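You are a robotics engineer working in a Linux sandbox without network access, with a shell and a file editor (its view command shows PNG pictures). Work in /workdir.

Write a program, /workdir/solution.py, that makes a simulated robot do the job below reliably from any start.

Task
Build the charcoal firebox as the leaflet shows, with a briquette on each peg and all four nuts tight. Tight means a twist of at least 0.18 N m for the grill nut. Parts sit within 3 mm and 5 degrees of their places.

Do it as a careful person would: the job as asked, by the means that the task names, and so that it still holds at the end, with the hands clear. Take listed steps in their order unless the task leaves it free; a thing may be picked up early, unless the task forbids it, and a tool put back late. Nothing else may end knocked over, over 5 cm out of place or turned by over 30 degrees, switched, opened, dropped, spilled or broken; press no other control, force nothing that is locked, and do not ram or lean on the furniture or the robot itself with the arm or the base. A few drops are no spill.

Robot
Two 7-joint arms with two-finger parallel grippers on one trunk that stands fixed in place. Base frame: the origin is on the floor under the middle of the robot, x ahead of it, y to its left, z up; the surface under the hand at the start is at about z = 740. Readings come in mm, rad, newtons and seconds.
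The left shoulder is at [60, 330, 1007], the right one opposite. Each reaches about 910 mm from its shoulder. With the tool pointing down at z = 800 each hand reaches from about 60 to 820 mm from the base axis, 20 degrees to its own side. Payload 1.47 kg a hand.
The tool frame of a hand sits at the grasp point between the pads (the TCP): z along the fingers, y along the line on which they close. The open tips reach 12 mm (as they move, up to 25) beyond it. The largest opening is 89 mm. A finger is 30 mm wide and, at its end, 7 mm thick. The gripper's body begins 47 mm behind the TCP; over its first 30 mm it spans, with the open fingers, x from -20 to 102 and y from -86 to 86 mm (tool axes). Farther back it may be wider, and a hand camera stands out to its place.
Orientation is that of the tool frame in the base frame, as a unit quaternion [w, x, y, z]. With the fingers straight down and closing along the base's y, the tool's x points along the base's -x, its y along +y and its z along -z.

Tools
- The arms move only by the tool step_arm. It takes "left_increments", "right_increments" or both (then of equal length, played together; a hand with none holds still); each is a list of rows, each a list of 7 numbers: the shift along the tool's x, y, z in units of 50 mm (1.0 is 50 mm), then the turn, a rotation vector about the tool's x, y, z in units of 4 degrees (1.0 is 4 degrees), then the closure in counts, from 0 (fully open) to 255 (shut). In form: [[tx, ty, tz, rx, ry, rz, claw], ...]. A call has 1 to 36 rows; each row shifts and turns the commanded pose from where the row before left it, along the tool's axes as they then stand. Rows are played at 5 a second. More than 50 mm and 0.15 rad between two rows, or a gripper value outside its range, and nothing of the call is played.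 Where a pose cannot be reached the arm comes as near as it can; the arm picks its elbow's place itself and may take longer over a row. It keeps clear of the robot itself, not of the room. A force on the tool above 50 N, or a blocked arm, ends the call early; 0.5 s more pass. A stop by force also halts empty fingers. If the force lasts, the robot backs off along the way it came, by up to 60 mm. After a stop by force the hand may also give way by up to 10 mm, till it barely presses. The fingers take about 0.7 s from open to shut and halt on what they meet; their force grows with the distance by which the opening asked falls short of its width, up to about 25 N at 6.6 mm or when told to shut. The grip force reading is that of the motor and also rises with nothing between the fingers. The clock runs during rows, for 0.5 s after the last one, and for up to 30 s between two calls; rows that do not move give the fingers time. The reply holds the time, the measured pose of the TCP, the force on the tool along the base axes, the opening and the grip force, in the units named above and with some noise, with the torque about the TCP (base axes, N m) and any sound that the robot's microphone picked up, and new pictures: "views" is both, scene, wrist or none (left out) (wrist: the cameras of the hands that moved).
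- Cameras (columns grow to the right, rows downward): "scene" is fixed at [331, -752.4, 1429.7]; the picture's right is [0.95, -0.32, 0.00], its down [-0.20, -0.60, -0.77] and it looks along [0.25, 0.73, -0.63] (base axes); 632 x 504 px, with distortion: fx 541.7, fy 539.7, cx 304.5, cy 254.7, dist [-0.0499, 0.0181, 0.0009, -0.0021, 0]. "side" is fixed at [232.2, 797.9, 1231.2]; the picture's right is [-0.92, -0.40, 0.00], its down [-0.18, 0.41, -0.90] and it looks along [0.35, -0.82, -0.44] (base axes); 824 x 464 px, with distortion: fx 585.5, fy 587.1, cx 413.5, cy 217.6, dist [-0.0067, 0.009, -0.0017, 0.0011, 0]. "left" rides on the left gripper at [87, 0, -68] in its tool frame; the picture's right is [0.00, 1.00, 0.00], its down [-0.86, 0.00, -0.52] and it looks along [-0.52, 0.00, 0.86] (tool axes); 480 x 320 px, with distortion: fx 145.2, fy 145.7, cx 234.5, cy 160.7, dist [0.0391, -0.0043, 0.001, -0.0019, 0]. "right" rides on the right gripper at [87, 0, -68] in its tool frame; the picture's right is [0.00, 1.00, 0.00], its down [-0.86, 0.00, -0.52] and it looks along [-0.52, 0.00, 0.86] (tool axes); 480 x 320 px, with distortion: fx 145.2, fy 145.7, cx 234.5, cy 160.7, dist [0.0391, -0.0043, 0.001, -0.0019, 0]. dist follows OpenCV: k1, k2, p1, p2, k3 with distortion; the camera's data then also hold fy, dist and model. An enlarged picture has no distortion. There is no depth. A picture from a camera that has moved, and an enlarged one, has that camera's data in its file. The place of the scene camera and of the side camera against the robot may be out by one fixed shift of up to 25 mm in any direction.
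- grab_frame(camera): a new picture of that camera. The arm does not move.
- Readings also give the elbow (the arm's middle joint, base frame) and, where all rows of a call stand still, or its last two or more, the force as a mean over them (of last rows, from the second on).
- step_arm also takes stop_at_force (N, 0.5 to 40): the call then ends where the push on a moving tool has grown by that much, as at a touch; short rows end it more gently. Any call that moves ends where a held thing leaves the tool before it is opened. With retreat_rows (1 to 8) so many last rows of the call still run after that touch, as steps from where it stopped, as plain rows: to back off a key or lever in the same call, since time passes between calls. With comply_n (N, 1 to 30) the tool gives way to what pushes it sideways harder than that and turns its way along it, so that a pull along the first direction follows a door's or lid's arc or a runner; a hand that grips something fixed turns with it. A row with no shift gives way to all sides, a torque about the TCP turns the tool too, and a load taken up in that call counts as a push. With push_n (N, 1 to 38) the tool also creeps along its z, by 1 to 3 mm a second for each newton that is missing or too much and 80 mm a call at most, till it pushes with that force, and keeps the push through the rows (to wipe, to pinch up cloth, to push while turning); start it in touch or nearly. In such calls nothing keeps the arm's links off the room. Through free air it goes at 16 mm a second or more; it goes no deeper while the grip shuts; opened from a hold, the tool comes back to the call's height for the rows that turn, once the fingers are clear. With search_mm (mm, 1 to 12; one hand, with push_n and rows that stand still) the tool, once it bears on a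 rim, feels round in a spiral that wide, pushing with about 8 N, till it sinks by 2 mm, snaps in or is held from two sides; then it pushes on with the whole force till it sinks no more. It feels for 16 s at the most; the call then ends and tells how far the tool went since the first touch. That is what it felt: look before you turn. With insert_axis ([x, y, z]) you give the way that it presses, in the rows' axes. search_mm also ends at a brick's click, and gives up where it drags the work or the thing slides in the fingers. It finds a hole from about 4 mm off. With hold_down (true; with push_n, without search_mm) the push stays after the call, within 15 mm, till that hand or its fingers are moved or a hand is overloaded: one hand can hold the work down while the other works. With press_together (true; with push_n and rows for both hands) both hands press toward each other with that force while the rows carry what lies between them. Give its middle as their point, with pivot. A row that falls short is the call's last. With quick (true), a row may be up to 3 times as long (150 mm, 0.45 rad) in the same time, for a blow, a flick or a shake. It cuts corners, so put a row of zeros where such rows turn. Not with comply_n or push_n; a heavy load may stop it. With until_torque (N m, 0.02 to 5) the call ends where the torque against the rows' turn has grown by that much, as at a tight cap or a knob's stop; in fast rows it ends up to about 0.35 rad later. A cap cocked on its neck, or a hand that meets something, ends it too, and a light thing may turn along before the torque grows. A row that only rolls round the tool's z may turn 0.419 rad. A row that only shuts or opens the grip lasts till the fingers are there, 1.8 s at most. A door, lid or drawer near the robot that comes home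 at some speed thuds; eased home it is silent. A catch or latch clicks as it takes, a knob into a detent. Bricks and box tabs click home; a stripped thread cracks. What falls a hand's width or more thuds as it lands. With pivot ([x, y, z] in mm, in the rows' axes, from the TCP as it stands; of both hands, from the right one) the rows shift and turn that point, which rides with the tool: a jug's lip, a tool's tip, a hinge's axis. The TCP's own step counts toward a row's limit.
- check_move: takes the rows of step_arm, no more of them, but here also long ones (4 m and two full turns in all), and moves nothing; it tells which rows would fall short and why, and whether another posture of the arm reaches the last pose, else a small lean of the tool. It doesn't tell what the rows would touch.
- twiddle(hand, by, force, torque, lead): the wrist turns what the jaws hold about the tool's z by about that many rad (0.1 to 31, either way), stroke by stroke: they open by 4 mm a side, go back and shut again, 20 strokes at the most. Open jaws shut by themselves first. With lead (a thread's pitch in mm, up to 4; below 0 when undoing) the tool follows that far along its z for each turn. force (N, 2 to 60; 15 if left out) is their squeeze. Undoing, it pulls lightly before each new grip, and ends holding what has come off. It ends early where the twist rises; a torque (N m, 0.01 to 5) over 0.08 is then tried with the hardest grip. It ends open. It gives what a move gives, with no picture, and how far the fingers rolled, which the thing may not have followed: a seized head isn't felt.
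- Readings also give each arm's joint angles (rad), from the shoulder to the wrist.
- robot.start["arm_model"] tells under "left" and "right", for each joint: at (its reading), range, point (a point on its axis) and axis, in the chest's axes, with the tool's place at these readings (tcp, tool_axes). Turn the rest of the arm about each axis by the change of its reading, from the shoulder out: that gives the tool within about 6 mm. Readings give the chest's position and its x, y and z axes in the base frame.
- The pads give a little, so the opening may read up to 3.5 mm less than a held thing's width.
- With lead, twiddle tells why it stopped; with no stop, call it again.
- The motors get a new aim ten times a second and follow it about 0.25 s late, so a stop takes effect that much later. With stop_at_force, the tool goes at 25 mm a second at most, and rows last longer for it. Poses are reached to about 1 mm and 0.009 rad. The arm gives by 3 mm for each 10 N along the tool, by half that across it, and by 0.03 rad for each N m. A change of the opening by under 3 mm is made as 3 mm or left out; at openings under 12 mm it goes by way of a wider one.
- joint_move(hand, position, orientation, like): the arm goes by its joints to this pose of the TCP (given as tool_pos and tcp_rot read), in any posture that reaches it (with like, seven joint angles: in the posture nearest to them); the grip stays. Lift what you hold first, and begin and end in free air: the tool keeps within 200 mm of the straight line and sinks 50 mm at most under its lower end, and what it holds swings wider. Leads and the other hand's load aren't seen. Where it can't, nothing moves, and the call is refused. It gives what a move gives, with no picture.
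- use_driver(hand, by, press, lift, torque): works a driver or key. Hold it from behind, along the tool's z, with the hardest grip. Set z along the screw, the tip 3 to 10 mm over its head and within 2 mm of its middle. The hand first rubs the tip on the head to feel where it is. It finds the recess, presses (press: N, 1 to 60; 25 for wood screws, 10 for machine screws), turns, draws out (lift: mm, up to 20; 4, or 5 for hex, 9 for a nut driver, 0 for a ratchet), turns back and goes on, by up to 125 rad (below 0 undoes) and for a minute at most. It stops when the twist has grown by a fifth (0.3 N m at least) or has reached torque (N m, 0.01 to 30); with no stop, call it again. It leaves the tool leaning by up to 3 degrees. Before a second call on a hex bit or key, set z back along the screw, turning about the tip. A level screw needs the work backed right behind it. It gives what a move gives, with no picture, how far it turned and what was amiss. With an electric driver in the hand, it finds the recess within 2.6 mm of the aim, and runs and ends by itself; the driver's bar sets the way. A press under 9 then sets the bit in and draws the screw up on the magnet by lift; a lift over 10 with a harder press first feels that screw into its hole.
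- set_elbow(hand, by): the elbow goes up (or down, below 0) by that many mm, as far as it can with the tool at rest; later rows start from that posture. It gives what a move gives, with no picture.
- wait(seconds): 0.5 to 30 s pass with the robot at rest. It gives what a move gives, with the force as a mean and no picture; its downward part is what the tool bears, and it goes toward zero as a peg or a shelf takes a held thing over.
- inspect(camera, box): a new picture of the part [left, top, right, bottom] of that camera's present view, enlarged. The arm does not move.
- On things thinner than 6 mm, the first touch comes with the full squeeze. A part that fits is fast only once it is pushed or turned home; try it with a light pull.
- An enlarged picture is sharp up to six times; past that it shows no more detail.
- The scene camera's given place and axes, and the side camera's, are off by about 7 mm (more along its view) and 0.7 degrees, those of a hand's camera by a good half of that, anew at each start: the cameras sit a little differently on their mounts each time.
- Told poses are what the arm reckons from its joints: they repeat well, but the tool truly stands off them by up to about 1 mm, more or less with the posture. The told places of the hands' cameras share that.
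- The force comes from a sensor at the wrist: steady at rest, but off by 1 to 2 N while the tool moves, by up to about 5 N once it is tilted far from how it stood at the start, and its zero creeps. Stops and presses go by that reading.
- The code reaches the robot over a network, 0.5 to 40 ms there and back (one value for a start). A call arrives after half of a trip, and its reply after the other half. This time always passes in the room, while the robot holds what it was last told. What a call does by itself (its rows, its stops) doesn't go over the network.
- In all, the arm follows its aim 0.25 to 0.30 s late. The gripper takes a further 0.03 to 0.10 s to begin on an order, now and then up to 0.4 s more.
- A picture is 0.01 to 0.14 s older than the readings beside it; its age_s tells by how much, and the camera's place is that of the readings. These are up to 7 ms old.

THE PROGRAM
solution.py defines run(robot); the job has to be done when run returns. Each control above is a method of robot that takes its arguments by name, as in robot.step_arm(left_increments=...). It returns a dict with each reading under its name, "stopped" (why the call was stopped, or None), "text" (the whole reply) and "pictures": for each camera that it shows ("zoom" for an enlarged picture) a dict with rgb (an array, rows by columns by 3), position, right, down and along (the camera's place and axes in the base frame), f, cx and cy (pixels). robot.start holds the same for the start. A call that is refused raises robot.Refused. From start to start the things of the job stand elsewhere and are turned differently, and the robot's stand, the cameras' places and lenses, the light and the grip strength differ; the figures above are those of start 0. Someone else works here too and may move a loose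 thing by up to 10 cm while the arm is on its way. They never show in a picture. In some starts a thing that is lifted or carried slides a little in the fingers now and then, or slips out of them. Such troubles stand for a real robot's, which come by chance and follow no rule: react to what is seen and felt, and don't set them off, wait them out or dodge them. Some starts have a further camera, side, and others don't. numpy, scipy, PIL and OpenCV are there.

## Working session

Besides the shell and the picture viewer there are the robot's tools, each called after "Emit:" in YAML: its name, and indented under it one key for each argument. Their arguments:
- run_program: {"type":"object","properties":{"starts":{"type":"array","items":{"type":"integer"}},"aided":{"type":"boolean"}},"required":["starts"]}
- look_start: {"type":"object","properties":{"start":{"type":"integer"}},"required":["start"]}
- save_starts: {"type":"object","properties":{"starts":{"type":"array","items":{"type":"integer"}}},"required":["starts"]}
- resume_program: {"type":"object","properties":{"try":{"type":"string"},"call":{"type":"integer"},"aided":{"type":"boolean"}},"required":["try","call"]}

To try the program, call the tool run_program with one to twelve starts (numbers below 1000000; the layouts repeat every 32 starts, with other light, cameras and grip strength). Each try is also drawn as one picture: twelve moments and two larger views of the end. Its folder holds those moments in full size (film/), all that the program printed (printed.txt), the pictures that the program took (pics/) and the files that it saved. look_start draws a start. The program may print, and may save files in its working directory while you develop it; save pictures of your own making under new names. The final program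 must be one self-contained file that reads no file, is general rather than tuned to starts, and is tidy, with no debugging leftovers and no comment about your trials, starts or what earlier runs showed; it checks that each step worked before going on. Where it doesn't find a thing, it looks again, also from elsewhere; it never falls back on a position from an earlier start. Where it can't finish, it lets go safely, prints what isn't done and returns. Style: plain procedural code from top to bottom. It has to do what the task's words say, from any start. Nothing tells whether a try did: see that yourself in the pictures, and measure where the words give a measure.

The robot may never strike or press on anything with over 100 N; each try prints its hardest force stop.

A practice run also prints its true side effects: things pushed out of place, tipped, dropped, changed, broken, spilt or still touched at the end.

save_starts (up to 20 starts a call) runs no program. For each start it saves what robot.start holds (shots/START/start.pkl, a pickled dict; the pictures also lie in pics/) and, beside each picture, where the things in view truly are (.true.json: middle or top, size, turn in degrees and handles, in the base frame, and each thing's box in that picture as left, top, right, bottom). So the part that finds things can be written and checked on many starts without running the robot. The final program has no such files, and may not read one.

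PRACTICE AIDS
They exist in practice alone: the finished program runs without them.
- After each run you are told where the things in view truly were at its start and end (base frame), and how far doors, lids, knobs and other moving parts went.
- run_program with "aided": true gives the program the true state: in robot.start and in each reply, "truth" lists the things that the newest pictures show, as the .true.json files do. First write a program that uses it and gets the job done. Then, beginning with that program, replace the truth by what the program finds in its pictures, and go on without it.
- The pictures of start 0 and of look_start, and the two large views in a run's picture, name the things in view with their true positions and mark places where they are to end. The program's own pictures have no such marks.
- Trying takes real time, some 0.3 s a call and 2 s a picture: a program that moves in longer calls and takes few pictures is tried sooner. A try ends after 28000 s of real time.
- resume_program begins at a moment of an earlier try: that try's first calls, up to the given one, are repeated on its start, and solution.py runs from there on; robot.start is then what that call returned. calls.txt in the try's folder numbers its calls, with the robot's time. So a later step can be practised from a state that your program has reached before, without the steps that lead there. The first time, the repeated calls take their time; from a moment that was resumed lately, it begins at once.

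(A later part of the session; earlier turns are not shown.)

View /workdir/pics/a.png

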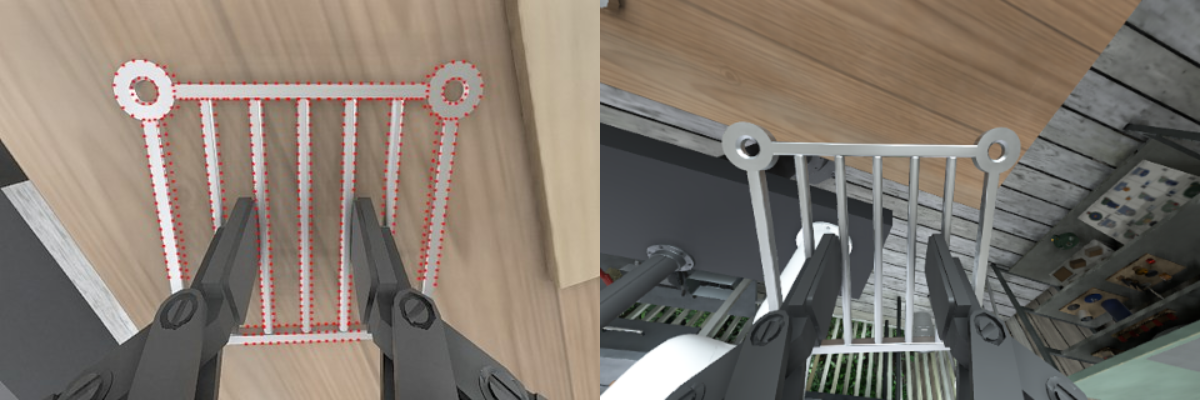

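```bash
cd /workdir; wc -l src/*.py; cat dev/go.sh dev/build.sh; cat src/00*.py src/10*.py
```

```text
   14 src/00_head.py
   79 src/10_geometry.py
  121 src/20_shapes.py
  164 src/30_parts.py
  172 src/40_arms.py
  136 src/45_paths.py
  289 src/50_vision.py
  299 src/55_finding.py
  156 src/60_grips.py
  192 src/70_handling.py
  277 src/80_building.py
  263 src/85_survey.py
 2162 total
#!/bin/sh
# go.sh LAST [run call] : build a logged test that stops once LAST parts are in; with run+call it resumes there
cd /workdir; f=None
if [ -n "$2" ]; then d=$(ls -d runs/$2*); f=$(printf "'%s/state_%04d.pkl'" /workdir/$d $3); fi
echo "RESUME,LAST=$f,$1" > dev/cfg.py; dev/build.sh dev/dbg.py dev/cfg.py $EXTRA
#!/bin/sh
# build.sh [extra dev files...] : src + extras -> solution.py
cd /workdir && cat src/*.py "$@" > solution.py && python -c "
s=open('solution.py').read().rstrip('\n')+'\n'; open('solution.py','w').write(s); compile(s,'solution.py','exec'); print(s.count('\n'),'lines')"
"""Builds the charcoal firebox in the leaflet's order. Lengths are in mm, angles in degrees.

Every part is found by fitting a model of its edges to pictures of the hand cameras, is measured
again in the fingers just before it goes in, and is looked at once more after it is let go.
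"""
import contextlib
import itertools
import math

import cv2
import numpy as np
from scipy.linalg import block_diag
from scipy.spatial.transform import Rotation

# ---------------------------------------------------------------- geometry

UP = np.array([0.0, 0.0, 1.0])


def vec(*v):
    return np.array(v, float)


def unit(v):
    return v / np.linalg.norm(v, axis=-1, keepdims=True)


def turn(rotvec):
    return Rotation.from_rotvec(rotvec).as_matrix()


def rotvec(R):
    return Rotation.from_matrix(R).as_rotvec()


def rot_x(deg):
    return turn(vec(math.radians(deg), 0, 0))


def rot_y(deg):
    return turn(vec(0, math.radians(deg), 0))


def rot_z(deg):
    return turn(vec(0, 0, math.radians(deg)))


def frame(p=(0, 0, 0), R=None):
    """A pose as a 4 x 4 matrix."""
    T = np.eye(4)
    T[:3, 3] = p
    if R is not None:
        T[:3, :3] = R
    return T


def inverse(T):
    return frame(-T[:3, :3].T @ T[:3, 3], T[:3, :3].T)


def apply(T, points):
    return np.asarray(points, float) @ T[:3, :3].T + T[:3, 3]


def shifted(T, by):
    return frame(T[:3, 3] + by, T[:3, :3])


def heading(v):
    return math.degrees(math.atan2(v[1], v[0]))


def wrap(deg, period=360.0):
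    return (deg + period / 2) % period - period / 2


def angle_between(a, b):
    return math.degrees(math.atan2(np.linalg.norm(np.cross(a, b)), a @ b))


def swing(a, b):
    """The shortest rotation vector that takes direction a to direction b."""
    axis = np.cross(a, b)
    size = np.linalg.norm(axis)
    return axis / size * math.atan2(size, a @ b) if size > 1e-9 else np.zeros(3)


def gap(A, B):
    """The distance (mm) and the angle (degrees) between two poses."""
    return (np.linalg.norm(A[:3, 3] - B[:3, 3]),
            math.degrees(np.linalg.norm(rotvec(A[:3, :3].T @ B[:3, :3]))))
```

```bash
cd /workdir; cat src/20*.py src/30*.py
```

```text
# ---------------------------------------------------------------- shapes
# A shape is a list of edges (ends, the normals of the two faces that meet there, and whether it
# shows only as an outline) and a list of convex solids (planes and corners) that hide edges.

def rect(x0, x1, y0, y1):
    return vec([x0, y0], [x1, y0], [x1, y1], [x0, y1])


def square(half, x=0.0, y=0.0):
    return rect(x - half, x + half, y - half, y + half)


def polygon(radius, sides=16, x=0.0, y=0.0, phase=0.0):
    a = np.radians(phase + np.arange(sides) * 360 / sides)
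    return np.c_[x + radius * np.cos(a), y + radius * np.sin(a)]


def loop(outline, z, normal=UP):
    """A closed line on a flat face, such as the mouth of a hole."""
    points = np.c_[outline, np.full(len(outline), z)]
    return [(a, b, normal, normal, False) for a, b in zip(points, np.roll(points, -1, 0))], []


def stroke(a, b, normal):
    """A straight line on a flat face."""
    return [(vec(*a), vec(*b), vec(*normal), vec(*normal), False)], []


def prism(outline, z0, z1, edges="tsb", solid=True):
    """An upright convex prism; edges names those to look for: top, sides, bottom."""
    n = len(outline)
    low, high = np.c_[outline, np.full(n, z0)], np.c_[outline, np.full(n, z1)]
    out = unit(np.cross(np.roll(low, -1, 0) - low, UP))
    lines = []
    for i in range(n):
        if "t" in edges:
            lines.append((high[i], high[(i + 1) % n], UP, out[i], False))
        if "b" in edges:
            lines.append((low[i], low[(i + 1) % n], -UP, out[i], False))
        if "s" in edges:
            lines.append((low[i], high[i], out[i - 1], out[i], n > 8))
    planes = np.r_[np.c_[out, -np.sum(out * low, 1)], [[0, 0, 1, -z1], [0, 0, -1, z0]]]
    return lines, [(planes, np.r_[low, high])] if solid else []


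def placed(shape, T):
    R = T[:3, :3]
    lines = [(apply(T, a), apply(T, b), R @ m, R @ n, smooth) for a, b, m, n, smooth in shape[0]]
    return lines, placed_solids(shape[1], T)


def placed_solids(solids, T):
    back = inverse(T)
    return [(planes @ back, apply(T, corners)) for planes, corners in solids]


def plate(outline, y0, y1, edges="tsb"):
    """A prism whose outline lies in the x-z plane."""
    return placed(prism(outline, -y1, -y0, edges), frame(R=rot_x(90)))


def joined(*shapes):
    return [e for s in shapes for e in s[0]], [b for s in shapes for b in s[1]]


def fourfold(*shapes):
    return joined(*[placed(joined(*shapes), frame(R=rot_z(a))) for a in (0, 90, 180, 270)])


def twofold(*shapes):
    return joined(*shapes, placed(joined(*shapes), frame(R=rot_z(180))))


def edge_points(lines, spacing):
    """One row for each point along the edges: place, direction, both normals, outline only."""
    rows = []
    for a, b, m, n, smooth in lines:
        count = max(1, round(np.linalg.norm(b - a) / spacing))
        rows += [np.r_[a + (b - a) * (i + 0.5) / count, unit(b - a), m, n, smooth] for i in range(count)]
    return np.array(rows).reshape(-1, 13)


def stacked(solids):
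    """All planes of the solids in one array, and where those of each solid begin."""
    return (np.concatenate([planes for planes, _ in solids]),
            np.cumsum([0] + [len(planes) for planes, _ in solids[:-1]]))


def corners_of(solids):
    return np.concatenate([corners for _, corners in solids])


def cloud_of(solids, spacing):
    """Points along all edges of the solids."""
    points = []
    for _, corners in solids:
        low, high = np.split(corners, 2)
        for a, b in zip(np.r_[low, high, low], np.r_[np.roll(low, 1, 0), np.roll(high, 1, 0), high]):
            points.append(np.linspace(a, b, math.ceil(np.linalg.norm(b - a) / spacing), endpoint=False))
    return np.concatenate(points)


def distances(points, solids):
    """How far each point lies outside the nearest solid (below 0: inside)."""
    planes, starts = stacked(solids)
    return np.maximum.reduceat(points @ planes[:, :3].T + planes[:, 3], starts, 1).min(1)


def hidden(points, eye, solids):
    """Which points lie behind one of the solids, seen from the eye."""
    if not solids or not len(points):
        return np.zeros(len(points), bool)
    planes, starts = stacked(solids)
    start = points @ planes[:, :3].T + planes[:, 3] + 0.15
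    slope = planes[:, :3] @ eye + planes[:, 3] + 0.15 - start
    cross = -start / np.where(np.abs(slope) < 1e-9, 1e-9, slope)
    enter = np.maximum.reduceat(np.where(slope < -1e-9, cross, 0), starts, 1).clip(0)
    leave = np.minimum.reduceat(np.where(slope < -1e-9, 1, cross), starts, 1).clip(None, 1)
    return (enter < leave).any(1)


# ---------------------------------------------------------------- the parts
# Each part's own frame has z up as it is built in, its origin under its middle, its front to -y.

TABLE = 740.0
HALF_TURN = [frame(R=rot_z(a)) for a in (0, 180)]
QUARTER_TURNS = [frame(R=rot_z(a)) for a in (0, 90, 180, 270)]
SIXTH_TURNS = [frame(R=rot_z(a)) @ over for over in (frame(), frame((0, 0, 40), rot_y(180)))
               for a in range(0, 360, 60)]
ANY_TURN = [frame(R=rot_z(a)) for a in range(0, 360, 15)]


def kind(*shapes, colour=None, alike=(frame(),), spacing=2.0):
    lines, solids = joined(*shapes)
    corners = corners_of(solids)
    middle = (corners.min(0) + corners.max(0)) / 2
    return {"edges": edge_points(lines, spacing), "solids": solids, "corners": corners, "middle": middle,
            "cloud": cloud_of(solids, 2 * spacing), "shape": (lines, solids),
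            "radius": np.linalg.norm(corners - middle, axis=1).max(), "colour": colour, "alike": alike}


def chamfered(half, height, cut):
    return vec([cut - half, 0], [half - cut, 0], [half, cut], [half, height], [-half, height], [-half, cut])


def round_bar(y):
    return placed(prism(polygon(2.6, 12), -57, 57, "s"), frame((0, y, 2.5), rot_y(90)))


def vents(radius, sides, columns, rows):
    rims = [polygon(radius, sides, x, z) for x in columns for z in rows]
    return placed(joined(*[loop(rim, face, face * UP) for rim in rims for face in (1, -1)]), frame(R=rot_x(90)))


def rail(side):
    return joined(prism(rect(*sorted((27.8 * side, 36 * side)), -6, -4), 2, 48, "ts"),
                  prism(rect(*sorted((32.7 * side, 36 * side)), -4, -1), 2, 48, "t"))


def pegs(half, edges):
    """The two pairs of pegs that keep a plate upright."""
    return twofold(*[prism(rect(x - 3.5, x + 3.5, 1.45, 8.95), 0, 16, edges) for x in (-half, half)])


SHEET = plate(chamfered(55.5, 88, 1.5), -1, 1)
POST_SLOTS = [frame((105, y, 10)) for y in (-55, 7, 69, 131)]
PANEL_SLOTS = [frame((-45, y, 8)) for y in (-10, 38, 86, 134)]
SLOTS = {"post": ("rack", POST_SLOTS), "front panel": ("rack", PANEL_SLOTS[:1]),
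         "side panel": ("rack", PANEL_SLOTS[1:]), "slide": ("slide's stand", HALF_TURN)}
KINDS = {
    "hearth": kind(prism(square(75), 17.5, 26), prism(square(75), 0, 17.5, ""),
                   loop(square(49.6), 26), loop(square(49.6), 30), loop(square(47.3), 30),
                   fourfold(prism(rect(47.3, 49.6, -49.6, 49.6), 26, 30, ""), loop(square(7, 60, 60), 26)),
                   colour="dark", alike=QUARTER_TURNS, spacing=3.0),
    "ash pan": kind(prism(square(45), 0, 16, solid=False), loop(square(43), 16), loop(square(43), 2),
                    prism(square(45), 0, 2, ""), fourfold(prism(rect(43, 45, -45, 45), 0, 16, "")),
                    colour="light", alike=QUARTER_TURNS, spacing=3.0),
    "grate": kind(prism(square(45), 7, 11), loop(polygon(4.8, 12), 11),
                  fourfold(prism(polygon(4, 10, 25, 25), 11, 37, "s"), prism(square(3, 39, 39), 0, 7, ""),
                           loop(polygon(3.8, 10, 16, 0), 11), loop(polygon(3.8, 10, 30, 0), 11)),
                  colour="dark", alike=QUARTER_TURNS, spacing=2.5),
    "briquette": kind(prism(polygon(19, 6, phase=90), 0, 40), loop(polygon(5.7, 6, phase=90), 40),
                      loop(polygon(5.7, 6, phase=90), 0, -UP), colour="dark", alike=SIXTH_TURNS),
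    "post": kind(prism(square(9), 14, 104, "sb"), prism(square(6), 2, 14, "sb"), prism(square(4.6), 0, 2, "b"),
                 prism(polygon(3, 10), 104, 120, "s"), loop(polygon(2, 8), 120),
                 fourfold(loop(rect(3.35, 9, 3.35, 9), 104), stroke((9, 1.5, 14), (9, 1.5, 100), (1, 0, 0)),
                          stroke((9, -1.5, 14), (9, -1.5, 100), (1, 0, 0))),
                 colour="steel", alike=QUARTER_TURNS, spacing=2.5),
    "side panel": kind(SHEET, vents(3.0, 8, range(-36, 37, 12), (24, 36)), colour="light", alike=HALF_TURN, spacing=2.5),
    "front panel": kind(SHEET, rail(-1), rail(1), prism(rect(-36, 36, -6, -1), 2, 6),
                        vents(4.2, 12, (-18, -6, 6, 18), (18, 30)), colour="red", spacing=2.5),
    "slide": kind(plate(chamfered(32, 50, 2), -1, 1), prism(rect(-7, 7, -17, -1), 36, 50), colour="yellow"),
    "grill": kind(fourfold(prism(polygon(11.2, 16, 60, 60), 0, 4.4, "tb"), loop(polygon(5, 12, 60, 60), 4.4),
                           prism(rect(57.1, 62.9, -49, 49), 0, 4.4, "tb")),
                  *[round_bar(y) for y in (-38, -19, 0, 19, 38)], colour="light", alike=HALF_TURN, spacing=4.0),
    "nut": kind(prism(polygon(12.8, 24), 4, 14), prism(polygon(8.1, 12), 0, 4, "sb"), loop(polygon(3.6, 12), 14),
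                loop(polygon(4.2, 12), 0, -UP), colour="steel", alike=ANY_TURN, spacing=1.7),
    "rack": kind(prism(rect(-135, 135, -150, 150), 0, 8, "t"),
                 *[placed(prism(square(14), -2, 14, "t"), slot) for slot in POST_SLOTS],
                 *[placed(pegs(51, "t"), slot) for slot in PANEL_SLOTS], spacing=4.0),
    "slide's stand": kind(pegs(27.5, "tsb"), spacing=1.8),
    "board": kind(prism(rect(-145, 145, -150, 150), 0, 8, "t"),
                  *[prism(rect(x - 5, x + 5, -20, 140), 8, 20, "t") for x in (-88, -22)], spacing=4.0),
}

# Turns after which a part shows nearly, but not quite, as it did.
REVERSALS = {"post": [frame((0, 0, 118), rot_y(180))], "side panel": [frame((0, 0, 88), rot_y(180))],
             "front panel": [frame((0, 0, 88), rot_y(180)), frame((0, 0, 88), rot_x(180)), frame(R=rot_z(180))]}
MOVABLE = ("ash pan", "grate", "briquette", "slide", "nut")   # the parts that may lie anywhere
THREAD = 6.0   # how far a nut that is set on its stud has to be screwed down
CORNERS = [(60, 60), (-60, 60), (60, -60), (-60, -60)]
STEPS = ([("ash pan", frame((0, 0, 26))), ("grate", frame((0, 0, 35)))]
         + [("briquette", frame((x * 25 / 60, y * 25 / 60, 46))) for x, y in CORNERS]
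         + [("post", frame((x, y, 12))) for x, y in CORNERS]
         + [("side panel", frame(R=rot_z(a)) @ frame((0, -60, 26))) for a in (180, 90, 270)]
         + [("front panel", frame((0, -60, 26))), ("slide", frame((0, -62.5, 32))), ("grill", frame((0, 0, 116)))]
         + [("nut", frame((x, y, 120.4 + THREAD))) for x, y in CORNERS])

THINGS = []    # all that is known to stand on the table


def thing(name, pose):
    return {"name": name, "pose": pose, **KINDS[name]}


def centre(part):
    return apply(part["pose"], part["middle"])


def corners(part):
    return apply(part["pose"], part["corners"])


def named(name):
    return [part for part in THINGS if part["name"] == name]


def hearth():
    return named("hearth")[0]


def built():
    return [part for part in THINGS if "place" in part]


def loose(*names):
    return [part for part in THINGS if part["name"] in names and "place" not in part]


def forget(part):
    THINGS[:] = without(THINGS, part)


def solids_of(parts):
    return [solid for part in parts for solid in placed_solids(part["solids"], part["pose"])]


def without(parts, *left_out):
    return [part for part in parts if not any(part is other for other in left_out)]


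def nearest_alike(part, pose):
    """Of the poses in which the part looks as it does at this pose, the one nearest to its own."""
    return min((pose @ S for S in part["alike"]), key=lambda T: gap(T, part["pose"])[1])


def misfit(part, pose):
    """How far (mm, degrees) the part is from sitting at this pose."""
    middle = frame(part["middle"])
    return gap(part["pose"] @ middle, nearest_alike(part, pose) @ middle)


def firebox(left_out=()):
    """The hearth and what is built on it, as one thing."""
    parts = without(built(), *left_out)
    shapes = [hearth()["shape"]] + [placed(part["shape"], part["sits"]) for part in parts]
    return {"name": "firebox", "pose": hearth()["pose"], "members": [hearth()] + parts, **kind(*shapes, spacing=3.0)}


def follow_hearth():
    """What is built goes where the hearth goes."""
    for part in built():
        part["pose"] = hearth()["pose"] @ part["sits"]
```

```bash
cd /workdir; cat src/40*.py src/45*.py
```

```text
# ---------------------------------------------------------------- arms

HANDS = ("left", "right")
OTHER = {"left": "right", "right": "left"}
DOWN = np.diag([-1.0, 1.0, -1.0])
WRIST_BACK, WRIST_OFFSET, ARM_LENGTH = 247.0, 76.0, 648.8
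FULL_OPENING, EMPTY = 88.8, 0.9
OUT_OF_REACH = "out of reach"

PALM = joined(plate(vec([-39, -160], [39, -160], [25, -47], [-25, -47]), -52, 52, ""),
              prism(rect(-58, -30, -16, 16), -121, -81, ""), prism(polygon(50, 8), -300, -160, ""),
              plate(vec([30, -126], [42, -126], [113, -86], [100, -64], [72, -77]), -16, 16, ""))

LINK = {}      # the robot and its shoulders
READING = {}   # the newest readings
CLAW = {}      # the closure last asked of each hand
HELD = {}      # the part in each hand; its "grip" is its pose in the tool's frame


class Trouble(Exception):
    """A step did not go as it should."""


class Lost(Trouble):
    """A part is not where it was taken to be; raised with what happened and with the part."""


def command(name, **arguments):
    try:
        reply = getattr(LINK["robot"], name)(**arguments)
    except LINK["robot"].Refused as refusal:
        raise Trouble(f"a call was refused: {refusal}") from None
    READING.update({key: value for key, value in reply.items() if key != "pictures"})
    for hand, part in HELD.items():
        part["pose"] = tool(hand) @ part["grip"]
    return reply


def tool(hand):
    w, x, y, z = READING[hand + "_tcp_rot"]
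    return frame(READING[hand + "_tool_pos"], Rotation.from_quat([x, y, z, w]).as_matrix())


def opening(hand):
    return READING[hand + "_gripper_width"]


def joints(hand):
    return READING[hand + "_joint angles"]


def force(hand):
    return vec(*READING[hand + "_wrist_force"])


def check_load(hand):
    if hand in HELD and opening(hand) < max(HELD[hand]["width"] - 7, EMPTY):
        command("wait", seconds=1.0)
        name = HELD[hand]["name"]
        if opening(hand) < EMPTY:
            raise Lost(f"the {name} slipped out of the fingers", HELD.pop(hand))
        HELD[hand]["width"] = opening(hand)
        raise Trouble(f"the {name} has turned in the fingers")


def downward(yaw):
    """The tool pointing down; at yaw 0 its camera is on the robot's side."""
    return rot_z(yaw) @ DOWN


def tip_reach(width):
    """How far the fingertips stand beyond the TCP at this opening."""
    return math.sqrt(55 ** 2 - (width / 2 - 9) ** 2) - 30


def gripper(width):
    """The hand at this opening as solids in the tool's frame, the four of the fingers first."""
    half, tip = width / 2, tip_reach(width)
    knuckle = 50 + 0.8 * half
    pad = plate(vec([-16, tip - 38], [16, tip - 38], [16, tip - 2], [14, tip], [-14, tip], [-16, tip - 2]),
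                half, half + 7, "")
    link = vec([half, tip - 38], [0.6 * half, -55], [0.6 * half, -82], [knuckle, -82],
               [knuckle, tip - 56 - 0.4 * half], [half + 16, tip - 39])
    return joined(twofold(pad, prism(rect(-9, 9, half + 1, half + 13), tip - 45, tip - 10, "")),
                  twofold(placed(plate(link, -15, 15, ""), frame(R=rot_z(90)))), PALM)[1]


def screen(width):
    """What of the hand may hide things in a picture, with a little to spare."""
    return [(planes - (0, 0, 0, 0.6), corners) for planes, corners in gripper(width)[:-1]]


def wrist(hand, T):
    return T[:3, 3] - WRIST_BACK * T[:3, 2] - LINK[hand]


def spare_reach(hand, T):
    """How much farther the arm could stretch at this pose."""
    w = wrist(hand, T)
    along = w @ T[:3, 2]
    return ARM_LENGTH - math.hypot(along, math.sqrt(max(w @ w - along ** 2, 0)) - WRIST_OFFSET)


def within_reach(hand, T, spare=4.0):
    """The pose, drawn toward the shoulder as far as the arm needs."""
    for _ in range(4):
        short = spare - spare_reach(hand, T)
        if short > 0:
            T = shifted(T, -short * unit(wrist(hand, T) * [1, 1, 0]))
    return T


def lean_and_roll(hand, T):
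    """The tool's lean from the vertical, and the last joint's angle counted from its stop."""
    lean = swing(-UP, T[:3, 2])
    yaw = heading((turn(-lean) @ T[:3, :3] @ DOWN)[:, 0])
    return lean, (yaw - heading(wrist(hand, T))) % 360


def can_reach(hand, T, spare=6.0):
    return spare_reach(hand, T) >= spare and 25 < lean_and_roll(hand, T)[1] < 335


def line(hand, A, B, step=45.0):
    """Poses along a straight line, turning the way that keeps the last joint off its stop."""
    (lean_a, roll_a), (lean_b, roll_b) = lean_and_roll(hand, A), lean_and_roll(hand, B)
    if gap(tool(hand), A)[1] < 5:
        joint = 180 + math.degrees(joints(hand)[6]) * (1 if hand == "left" else -1)
        roll_a = joint + wrap(roll_a - joint)
    yaw_a, yaw_b = roll_a + heading(wrist(hand, A)), roll_b + heading(wrist(hand, B))
    if gap(A, B)[1] < 15:
        yaw_b = yaw_a + wrap(yaw_b - yaw_a)
    angle = math.hypot(yaw_b - yaw_a, math.degrees(np.linalg.norm(lean_b - lean_a)))
    count = max(1, math.ceil(gap(A, B)[0] / step), math.ceil(angle / 7.8))
    return [within_reach(hand, frame(A[:3, 3] + s * (B[:3, 3] - A[:3, 3]),
                                     turn(lean_a + s * (lean_b - lean_a))
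                                     @ downward(yaw_a + s * (yaw_b - yaw_a))), 2.0)
            for s in np.arange(1, count + 1) / count]


def rows_along(start, poses, claw):
    rows = []
    for T in poses:
        distance, angle = gap(start, T)
        parts = max(1, math.ceil(distance / 49), math.ceil(angle / 8.5))
        shift, twist = (T[:3, 3] - start[:3, 3]) / parts, rotvec(start[:3, :3].T @ T[:3, :3]) / parts
        for k in range(parts):
            R = start[:3, :3] @ turn(k * twist)
            rows.append([*map(float, R.T @ shift / 50), *map(float, np.degrees(twist) / 4), claw])
        start = T
    return rows


def still(hand, count=1):
    return [[0.0] * 6 + [CLAW[hand]] for _ in range(count)]


def play(paths, **options):
    """Takes one hand or both through lists of poses; returns why that was stopped, or None."""
    rows = {hand: rows_along(tool(hand), poses, CLAW[hand]) for hand, poses in paths.items()}
    length = max(len(r) for r in rows.values())
    rows = {hand: r + still(hand, length - len(r)) for hand, r in rows.items()}
    for first in range(0, length, 36):
        reply = command("step_arm", **{h + "_increments": r[first:first + 36] for h, r in rows.items()},
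                        **options)
        for hand in HANDS:
            check_load(hand)
        if reply["stopped"] or OUT_OF_REACH in reply["text"]:
            return reply["stopped"] or OUT_OF_REACH
    return None


# ---------------------------------------------------------------- free paths

AMPLE = 30.0
ELBOW_UP = [0.0, -0.7, 0.0, 2.5, 0.0, 1.35, 0.0]        # the joints of a parked arm, roughly
WRIST_STRAIGHT = [0.0, -0.7, 0.0, 2.5, 0.0, 0.3, 0.0]   # those of an arm that points ahead


def surroundings(parts):
    """The parts, made ready for clearance()."""
    return [(centre(part), part["radius"], apply(part["pose"], part["cloud"]), solids_of([part])) for part in parts]


def clearance(T, moving, around):
    """The least gap between the solids that ride with pose T and the table or the things around."""
    corners, back = apply(T, corners_of(moving)), inverse(T)
    low, high = corners.min(0) - AMPLE, corners.max(0) + AMPLE
    least = min(AMPLE, corners[:, 2].min() - TABLE)
    for middle, radius, cloud, solids in around:
        if np.linalg.norm(middle - middle.clip(low, high)) < radius:
            cloud = cloud[((cloud > low) & (cloud < high)).all(1)]
            least = min(least, distances(corners, solids).min(), distances(apply(back, cloud), moving).min(initial=AMPLE))
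    return least


def hand_as_thing(T, width, spare=0.0):
    solids = [(planes - (0, 0, 0, spare), corners) for planes, corners in gripper(width)]
    return {"name": "hand", "pose": T, **kind(([], solids), spacing=8.0)}


def obstacles(hand):
    """All that this hand has to keep clear of on its way, the other arm last."""
    other = OTHER[hand]
    begin = LINK[other] + wrist(other, tool(other))
    along = READING[other + "_elbow"] - begin
    forearm = {"name": "hand", "pose": frame(begin, turn(swing(UP, along))),
               **kind(prism(polygon(80, 8), -60, np.linalg.norm(along), ""), spacing=12.0)}
    return without(THINGS, HELD.get(hand)) + [hand_as_thing(tool(other), opening(other), 15.0), forearm]


def riding(hand):
    """The hand and what it holds, as solids in the tool's frame."""
    load = placed_solids(HELD[hand]["solids"], HELD[hand]["grip"]) if hand in HELD else []
    return gripper(opening(hand)) + load


def route(hand, goal):
    """Poses from here to the goal that touch nothing, straight or over the top; None if there are none."""
    start, moving, around = tool(hand), riding(hand), surroundings(obstacles(hand))
    if clearance(goal, moving, around[-2:]) < min(20.0, clearance(goal, moving, [])):
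        return None
    scant = min(15.0, clearance(start, moving, around) - 1, clearance(goal, moving, around) - 1)
    for room, height in itertools.product((AMPLE - 1, 15.0, scant), (0, 830, 870, 910, 950, 990, 1030, 1080)):
        up, over = [within_reach(hand, shifted(T, UP * max(0, height - T[2, 3]))) for T in (start, goal)]
        legs = [(A, B, least) for A, B, least in ((start, up, scant), (up, over, room), (over, goal, scant))
                if max(gap(A, B)) > 0.01]
        if all(clearance(T, moving, around) >= least for A, B, least in legs for T in [A] + line(hand, A, B, 20.0)):
            return [T for A, B, _ in legs for T in line(hand, A, B)] + [goal]
    return None


def parking(hand):
    return frame((310, 510 if hand == "left" else -510, 1010), downward(180))


def by_joints(hand, T, like):
    with contextlib.suppress(Trouble):
        command("joint_move", hand=hand, position=T[:3, 3].tolist(), like=like,
                orientation=np.roll(Rotation.from_matrix(T[:3, :3]).as_quat(), 1).tolist())
    say("reposture", hand, joints(hand))


def mend_posture(hand, afresh):
    """Keeps the elbow up and the wrist bent downward, where no joint is near its end."""
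    if abs(joints(hand)[2]) > 0.7 and joints(hand)[5] > 0.4:
        command("set_elbow", hand=hand, by=300.0)
        say("elbow", hand, joints(hand))
    if afresh or abs(joints(hand)[2]) > 1.3 or abs(joints(hand)[4]) > 1.7:
        play({hand: route(hand, parking(hand)) or [tool(hand)]})
        if tool(hand)[2, 3] > parking(hand)[2, 3] - 50:
            by_joints(hand, parking(hand), ELBOW_UP)
            if joints(hand)[5] < 0:
                by_joints(hand, frame(LINK[hand] + (454, 0, 196), rot_y(-60) @ downward(180)), WRIST_STRAIGHT)
                by_joints(hand, parking(hand), ELBOW_UP)


def travel(goals, exactly=True):
    """Takes one hand or both to their goals through free air."""
    for afresh in (False, True):
        for hand in goals:
            mend_posture(hand, afresh)
        paths = {hand: route(hand, goal) for hand, goal in goals.items()}
        if None in paths.values():
            for hand in set(HANDS) - set(goals):
                play({hand: route(hand, parking(hand)) or [tool(hand)]})
            paths = {hand: route(hand, goal) for hand, goal in goals.items()}
        if None in paths.values():
            raise Trouble("a hand has no free way")
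        stopped = play(paths)
        if stopped != OUT_OF_REACH:
            break
    if stopped not in (None, OUT_OF_REACH):
        raise Trouble(f"a hand was stopped on its way ({stopped})")
    for hand, goal in goals.items():
        if max(gap(tool(hand), goal)) > 3:
            say("off goal", hand, fmt(goal @ frame(R=DOWN)), fmt(tool(hand) @ frame(R=DOWN)), joints(hand))
        if exactly and max(gap(tool(hand), goal)) > 8:
            raise Trouble(f"the {hand} hand fell short of its goal")


def direction(azimuth, slant):
    return rot_z(azimuth) @ rot_y(slant) @ UP


def viewpoint(hand, target, wanted, distance, facing=None, avoid=(), seen_through=()):
    """A free pose from which the hand's camera sees the target from near the wanted direction, or None."""
    sight = rot_y(-16) @ UP
    facing = tool(hand) if facing is None else facing
    moving, around = riding(hand), surroundings(obstacles(hand) + list(avoid))
    blockers = solids_of([p for p in without(THINGS, *seen_through) if np.linalg.norm(centre(p) - target) > p["radius"]])
    blockers += placed_solids(gripper(opening(OTHER[hand])), tool(OTHER[hand]))
    ways = [wanted] + [direction(a, s) for s in (15, 30, 45, 58) for a in range(0, 360, 20)]
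    choices = []
    for way, yaw, farther in itertools.product(ways, range(0, 360, 30), (1, 1.3)):
        R = turn(swing(downward(yaw) @ sight, -way)) @ downward(yaw)
        T = frame(target + way * distance * farther - R @ CAMERA[:3, 3], R)
        lean = angle_between(R[:, 2], -UP)
        if lean < 50:
            choices.append((angle_between(way, wanted) + 0.15 * gap(T, facing)[1] + 0.2 * lean + 30 * farther, T))
    for _, T in sorted(choices, key=lambda choice: choice[0]):
        if can_reach(hand, T, 15) and np.hypot(*wrist(hand, T)[:2]) > 200 \
                and not hidden(target[None], apply(T, CAMERA[:3, 3]), blockers)[0] \
                and clearance(T, moving, around) >= 25 and route(hand, T):
            return T
    return None
```

```bash
cd /workdir; cat src/50*.py
```

```text
# ---------------------------------------------------------------- pictures

CAMERA = frame((87, 0, -68), np.array([[0, -0.8572, -0.515], [1, 0, 0], [0, -0.515, 0.8572]]))
MOUNT = {hand: frame() for hand in HANDS}   # how each camera truly sits, against its told place


def photo(hand, box):
    picture = dict(command("inspect", camera=hand, box=[int(round(b)) for b in box])["pictures"]["zoom"])
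    axes = Rotation.from_matrix(np.c_[picture["right"], picture["down"], picture["along"]]).as_matrix()
    picture.update(hand=hand, told=frame(picture["position"], axes), shift=np.zeros(3),
                   hands=[s for h in HANDS for s in placed_solids(screen(opening(h)), tool(h))])
    return developed(picture)


def developed(picture):
    picture["soft"] = cv2.GaussianBlur(np.sqrt(picture["rgb"].astype(np.float32) / 255), (0, 0), 0.8)
    picture["maps"] = {}
    return picture


def photo_of(hand, points, margin=12.0):
    """An enlarged picture that just holds these points."""
    lens = LINK["lenses"][hand]
    seen = apply(inverse(tool(hand) @ CAMERA @ MOUNT[hand]), points)
    depth = seen[:, 2:].clip(20)
    slopes, pad = seen[:, :2] / depth, margin / depth
    size = vec(480, 320)
    low = ((slopes - pad).min(0) * lens["f"] + (lens["cx"], lens["cy"])).clip(0, size)
    high = ((slopes + pad).max(0) * lens["f"] + (lens["cx"], lens["cy"])).clip(0, size)
    half = size / 2 * np.clip(((high - low) / size).max(), 1 / 6, 1)
    middle = ((low + high) / 2).clip(half, size - half)
    return photo(hand, [*(middle - half), *(middle + half)])


def camera(picture):
    return shifted(picture["told"] @ MOUNT[picture["hand"]], picture["shift"])


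def pixels(picture, seen):
    """Where points, given in the camera's frame, show in the picture."""
    return seen[..., :2] / seen[..., 2:].clip(1) * picture["f"] + (picture["cx"], picture["cy"])


def project(picture, points):
    return pixels(picture, apply(inverse(camera(picture)), points))


def inside(picture, uv, border=3):
    height, width = picture["rgb"].shape[:2]
    return (uv[..., 0] > border) & (uv[..., 0] < width - 1 - border) & \
           (uv[..., 1] > border) & (uv[..., 1] < height - 1 - border)


def in_the_way(eye, part, others):
    """Those of the others that may hide some of the part."""
    ray = centre(part) - eye
    near = []
    for other in others:
        share = np.clip((centre(other) - eye) @ ray / (ray @ ray), 0, 1)
        if np.linalg.norm(eye + share * ray - centre(other)) < other["radius"] + share * part["radius"]:
            near.append(other)
    return near


def visible_edges(part, picture, blockers, every=1):
    """The points of the part's edges that the picture shows, and the edges' directions there."""
    T, edges, eye = part["pose"], part["edges"], camera(picture)[:3, 3]
    own_eye = apply(inverse(T), eye)
    rays = unit(own_eye - edges[:, :3])
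    facing = np.sum(edges[:, 6:9] * rays, 1) > 0, np.sum(edges[:, 9:12] * rays, 1) > 0
    shown = np.where(edges[:, 12] > 0, facing[0] ^ facing[1], facing[0] | facing[1])
    edges = edges[shown & (np.abs(np.sum(edges[:, 3:6] * rays, 1)) < 0.985)][::every]
    edges = edges[inside(picture, project(picture, apply(T, edges[:, :3])))]
    edges = edges[~hidden(edges[:, :3], own_eye, part["solids"])]
    points = apply(T, edges[:, :3])
    return edges[~hidden(points + 2.5 * unit(eye - points), eye, blockers)]


def blockers_of(part, picture, parts=()):
    others = without(THINGS, part, *parts, *part.get("members", ())) + without(parts, part)
    return picture["hands"] + solids_of(in_the_way(camera(picture)[:3, 3], part, others))


def outline(part, picture, edges):
    """Edge points in the camera's frame, their pixels, and the pixel directions across the edges."""
    T = inverse(camera(picture)) @ part["pose"]
    seen = apply(T, edges[:, :3])
    uv = pixels(picture, seen)
    along = unit(pixels(picture, apply(T, edges[:, :3] + 0.1 * edges[:, 3:6])) - uv)
    return seen, uv, along[:, ::-1] * (-1, 1)


def grain(picture, seen):
    """By how much a close view widens the search for edges."""
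    return max(1.0, picture["f"] / seen[:, 2].mean() / 2.5)


def nearest_edges(picture, uv, across, reach):
    """How far (pixels) the likeliest edge lies from each point, and how much it counts."""
    steps = np.linspace(-2.5 * reach, 2.5 * reach, max(15, int(5 * reach) | 1))
    contrast = 0
    for aside, sign in itertools.product((-2, 0, 2), (-1, 1)):
        at = (uv + aside * across[:, ::-1] * (1, -1))[:, None] + (steps[:, None] + 0.7 * sign) * across[:, None]
        contrast += sign / 3 * cv2.remap(picture["soft"], at.astype(np.float32), None, cv2.INTER_LINEAR,
                                         borderMode=cv2.BORDER_REPLICATE)
    size = np.linalg.norm(contrast, axis=2)
    before, here, after = size[:, :-2], size[:, 1:-1], size[:, 2:]
    worth = (here >= before) * (here > after) * (here > 0.008) * here / (here + 0.03) \
        * np.exp(-0.5 * (steps[1:-1] / reach) ** 2)
    best = np.arange(len(uv)), worth.argmax(1)
    fine = 0.5 * (before - after)[best] / np.minimum((before - 2 * here + after)[best], -1e-9)
    return steps[1:-1][best[1]] + fine.clip(-1, 1) * (steps[1] - steps[0]), worth[best]


def doubt(shift, twist, axes=np.eye(3)):
    """The weight of a guessed pose that may be out by so many mm and degrees along these axes."""
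    weight = np.zeros((6, 6))
    weight[:3, :3] = axes @ np.diag(np.broadcast_to(shift, 3) ** -2.0) @ axes.T
    weight[3:, 3:] = axes @ np.diag(np.radians(np.broadcast_to(twist, 3)) ** -2.0) @ axes.T
    return weight


def fit(parts, doubts, pictures, reaches=(4, 2.5, 1.5, 1, 1), astray=0.5, mounts=False):
    """Moves the parts till their edges lie on those in the pictures.

    Each camera may stand off its told place by about astray mm; with mounts, the way that the
    cameras sit on the hands is fitted too.
    """
    first_shift, first_mount = 6 * len(parts), 6 * len(parts) + 3 * len(pictures)
    prior = block_diag(*doubts, *[np.eye(3) / s ** 2 for s in np.broadcast_to(astray, len(pictures))],
                       *[doubt(8, 0.8) if mounts else doubt(1e-4, 1e-4)] * 2)
    moved = np.zeros(len(prior))
    for picture in pictures:
        picture["shift"] = np.zeros(3)
    for reach in reaches:
        slopes, misses, worths = [np.zeros((0, len(prior)))], [np.zeros(0)], [np.zeros(0)]
        for (i, part), (k, picture) in itertools.product(enumerate(parts), enumerate(pictures)):
            edges = visible_edges(part, picture, blockers_of(part, picture, parts))
            if len(edges) < 6:
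                continue
            seen, uv, across = outline(part, picture, edges)
            scale = grain(picture, seen)
            miss, worth = nearest_edges(picture, uv, across, reach * scale)
            pull = np.c_[across, -np.sum(across * seen[:, :2], 1) / seen[:, 2]] * picture["f"] / seen[:, 2:]
            push = pull @ camera(picture)[:3, :3].T
            mount = first_mount + 6 * HANDS.index(picture["hand"])
            slope = np.zeros((len(edges), len(prior)))
            slope[:, 6 * i:6 * i + 6] = np.c_[push, np.cross(apply(part["pose"], edges[:, :3]) - centre(part), push)]
            slope[:, first_shift + 3 * k:first_shift + 3 * k + 3] = -push
            slope[:, mount:mount + 6] = -np.c_[pull, np.cross(seen, pull)]
            slopes.append(slope / scale)
            misses.append(miss / scale)
            worths.append(worth)
        slope, miss, worth = np.concatenate(slopes), np.concatenate(misses), np.concatenate(worths)
        step = np.zeros(len(prior))
        for _ in range(6):
            left = miss - slope @ step
            weight = worth / (1 + (2 * left / reach) ** 2) / reach
            step += np.linalg.solve(slope.T @ (slope * weight[:, None]) + prior,
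                                    slope.T @ (weight * left) - prior @ (moved + step))
        moved += step
        for i, part in enumerate(parts):
            R, pivot = turn(step[6 * i + 3:6 * i + 6]), centre(part)
            part["pose"] = frame(pivot + step[6 * i:6 * i + 3] - R @ pivot, R) @ part["pose"]
        for k, picture in enumerate(pictures):
            picture["shift"] = moved[first_shift + 3 * k:first_shift + 3 * k + 3].copy()
        for hand, change in zip(HANDS, step[first_mount:].reshape(2, 6)):
            MOUNT[hand] = MOUNT[hand] @ frame(change[:3], turn(change[3:]))


def edge_worths(part, picture, edges):
    """How clearly the picture shows an edge at each of these points of the part."""
    if not len(edges):
        return np.zeros(0)
    seen, uv, across = outline(part, picture, edges)
    return nearest_edges(picture, uv, across, grain(picture, seen))[1]


def support(part, pictures):
    """How well the pictures bear out the part's pose, from 0 to 1."""
    worths = [edge_worths(part, p, visible_edges(part, p, blockers_of(part, p))) for p in pictures]
    return np.concatenate([np.zeros(10)] + worths).mean()


def is_there(part, pictures, least=0.42):
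    """Whether the part's edges show, and better than those of the firebox that it would hide."""
    worths = [np.full(10, least)]
    for whole, picture in itertools.product([firebox([part]) for _ in named("hearth")], pictures):
        edges = visible_edges(whole, picture, blockers_of(dict(whole, members=whole["members"] + [part]), picture))
        covered = hidden(apply(whole["pose"], edges[:, :3]), camera(picture)[:3, 3], solids_of([part]))
        worths.append(edge_worths(whole, picture, edges[covered]))
    say("there", part["name"], round(support(part, pictures), 2), round(np.concatenate(worths).mean(), 2))
    return support(part, pictures) > max(0.27, np.concatenate(worths).mean())


def edge_map(picture, slack):
    """For eight directions, how strong an edge runs within slack pixels of each pixel."""
    if slack not in picture["maps"]:
        du, dv = (cv2.Sobel(picture["soft"], -1, *order, scale=0.18) for order in ((1, 0), (0, 1)))
        whole = np.sum(du * du + dv * dv, 2) + 1e-9
        layers = []
        for a in np.arange(8) * np.pi / 8:
            share = np.sum((du * math.cos(a) + dv * math.sin(a)) ** 2, 2) / whole
            layer = (np.sqrt(whole) / (np.sqrt(whole) + 0.04) * share ** 4).astype(np.float32)
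            layer = cv2.dilate(layer, cv2.getStructuringElement(cv2.MORPH_ELLIPSE, (2 * slack + 1,) * 2))
            layers.append(cv2.GaussianBlur(layer, (0, 0), 0.5 * slack + 0.3))
        picture["maps"][slack] = np.array(layers)
    return picture["maps"][slack]


def cells(points):
    return np.round((points[..., :2] + (0, 800)) / 2).astype(np.int32).clip(0, 799)


def relief(level):
    """The height of what is known to stand at each spot, in cells of 2 mm."""
    heights = np.full((800, 800), level, np.float32)
    solids = solids_of([part for part in THINGS if part["name"] in KINDS])
    for _, points in sorted(solids, key=lambda solid: solid[1][:, 2].max()):
        cv2.fillConvexPoly(heights, cv2.convexHull(cells(points)[:, ::-1].copy()), max(level, points[:, 2].max()))
    return heights


def landing(part, shifts, heights):
    """These level shifts of the part, each with the rise or fall that sets it down on the relief."""
    points = apply(part["pose"], part["cloud"][::1 + len(part["cloud"]) // 200])
    points = np.r_[points, [min(corners(part), key=lambda corner: corner[2])]]
    inward = (centre(part) - points) * (1, 1, 0)
    at = cells(points + 4 * inward / np.linalg.norm(inward, axis=1, keepdims=True).clip(4) + shifts[:, None])
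    return np.c_[shifts[:, :2], (heights[at[..., 0], at[..., 1]] - points[:, 2]).max(1)]


def best_poses(part, poses, shifts, pictures, step, keep=3, most=90, heights=None):
    """Tries each pose with each shift against the pictures' edges; returns the best ones."""
    blockers = [blockers_of(dict(part, pose=poses[0]), picture) for picture in pictures]
    found = []
    for pose in poses:
        trial = dict(part, pose=pose)
        moves = shifts if heights is None else landing(trial, shifts, heights)
        total, count = np.zeros(len(moves)), np.full(len(moves), 15.0)
        for picture, in_front in zip(pictures, blockers):
            edges = visible_edges(trial, picture, in_front, 1 + len(part["edges"]) // (2 * most))
            if len(edges) < 4:
                continue
            seen, _, across = outline(trial, picture, edges)
            layer = np.round(np.arctan2(across[:, 1], across[:, 0]) * 8 / np.pi).astype(int) % 8
            maps = edge_map(picture, int(np.clip(round(0.5 * step * picture["f"] / seen[:, 2].mean()), 1, 8)))
            uv = pixels(picture, seen + (moves @ camera(picture)[:3, :3])[:, None])
            shown = inside(picture, uv)
            at = np.round(uv * shown[..., None]).astype(int)
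            total += np.sum(maps[layer, at[..., 1], at[..., 0]] * shown, 1)
            count += shown.sum(1)
        best = np.argmax(total / count)
        found.append((total[best] / count[best], shifted(pose, moves[best])))
    return [pose for _, pose in sorted(found, key=lambda pair: -pair[0])[:keep]]


def grid(step, *halves):
    """Shifts on a grid that reaches so far to either side along each axis."""
    ranges = [np.arange(-(half // step), half // step + 1) * step for half in halves]
    return np.stack(np.meshgrid(*ranges), -1).reshape(-1, 3)


def fitted(part, pose, weight, pictures, reaches, astray=0.5):
    """A trial fit of the part from this pose, with how well the pictures bear it out."""
    kept, part["pose"] = part["pose"], pose
    fit([part], [weight], pictures, reaches, astray)
    trial = dict(part, support=support(part, pictures), shifts=[picture["shift"] for picture in pictures])
    part["pose"] = kept
    return trial


def best_of(trials, pictures, bonus=lambda trial: 0.0):
    """The best of the trial fits; the pictures' cameras are put where that fit has them."""
    best = max(trials, key=lambda trial: trial["support"] + bonus(trial))
    for picture, shift in zip(pictures, best["shifts"]):
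        picture["shift"] = shift
    return best


def refine(part, weight, poses, pictures, astray=0.5, reaches=(2.5, 1.5, 1, 1)):
    """Fits the part from its pose and from these others, and keeps the fit that is borne out best."""
    trials = [fitted(part, pose, weight, pictures, reaches, astray) for pose in [part["pose"]] + poses]
    best = best_of(trials, pictures, lambda trial: 0.04 * (trial is trials[0]))
    say("refine", part["name"], [(round(float(t["support"]), 2), round(float(gap(t["pose"], trials[0]["pose"])[0]), 1)) for t in trials])
    part.update(pose=best["pose"], support=best["support"])
    return part["support"]
```

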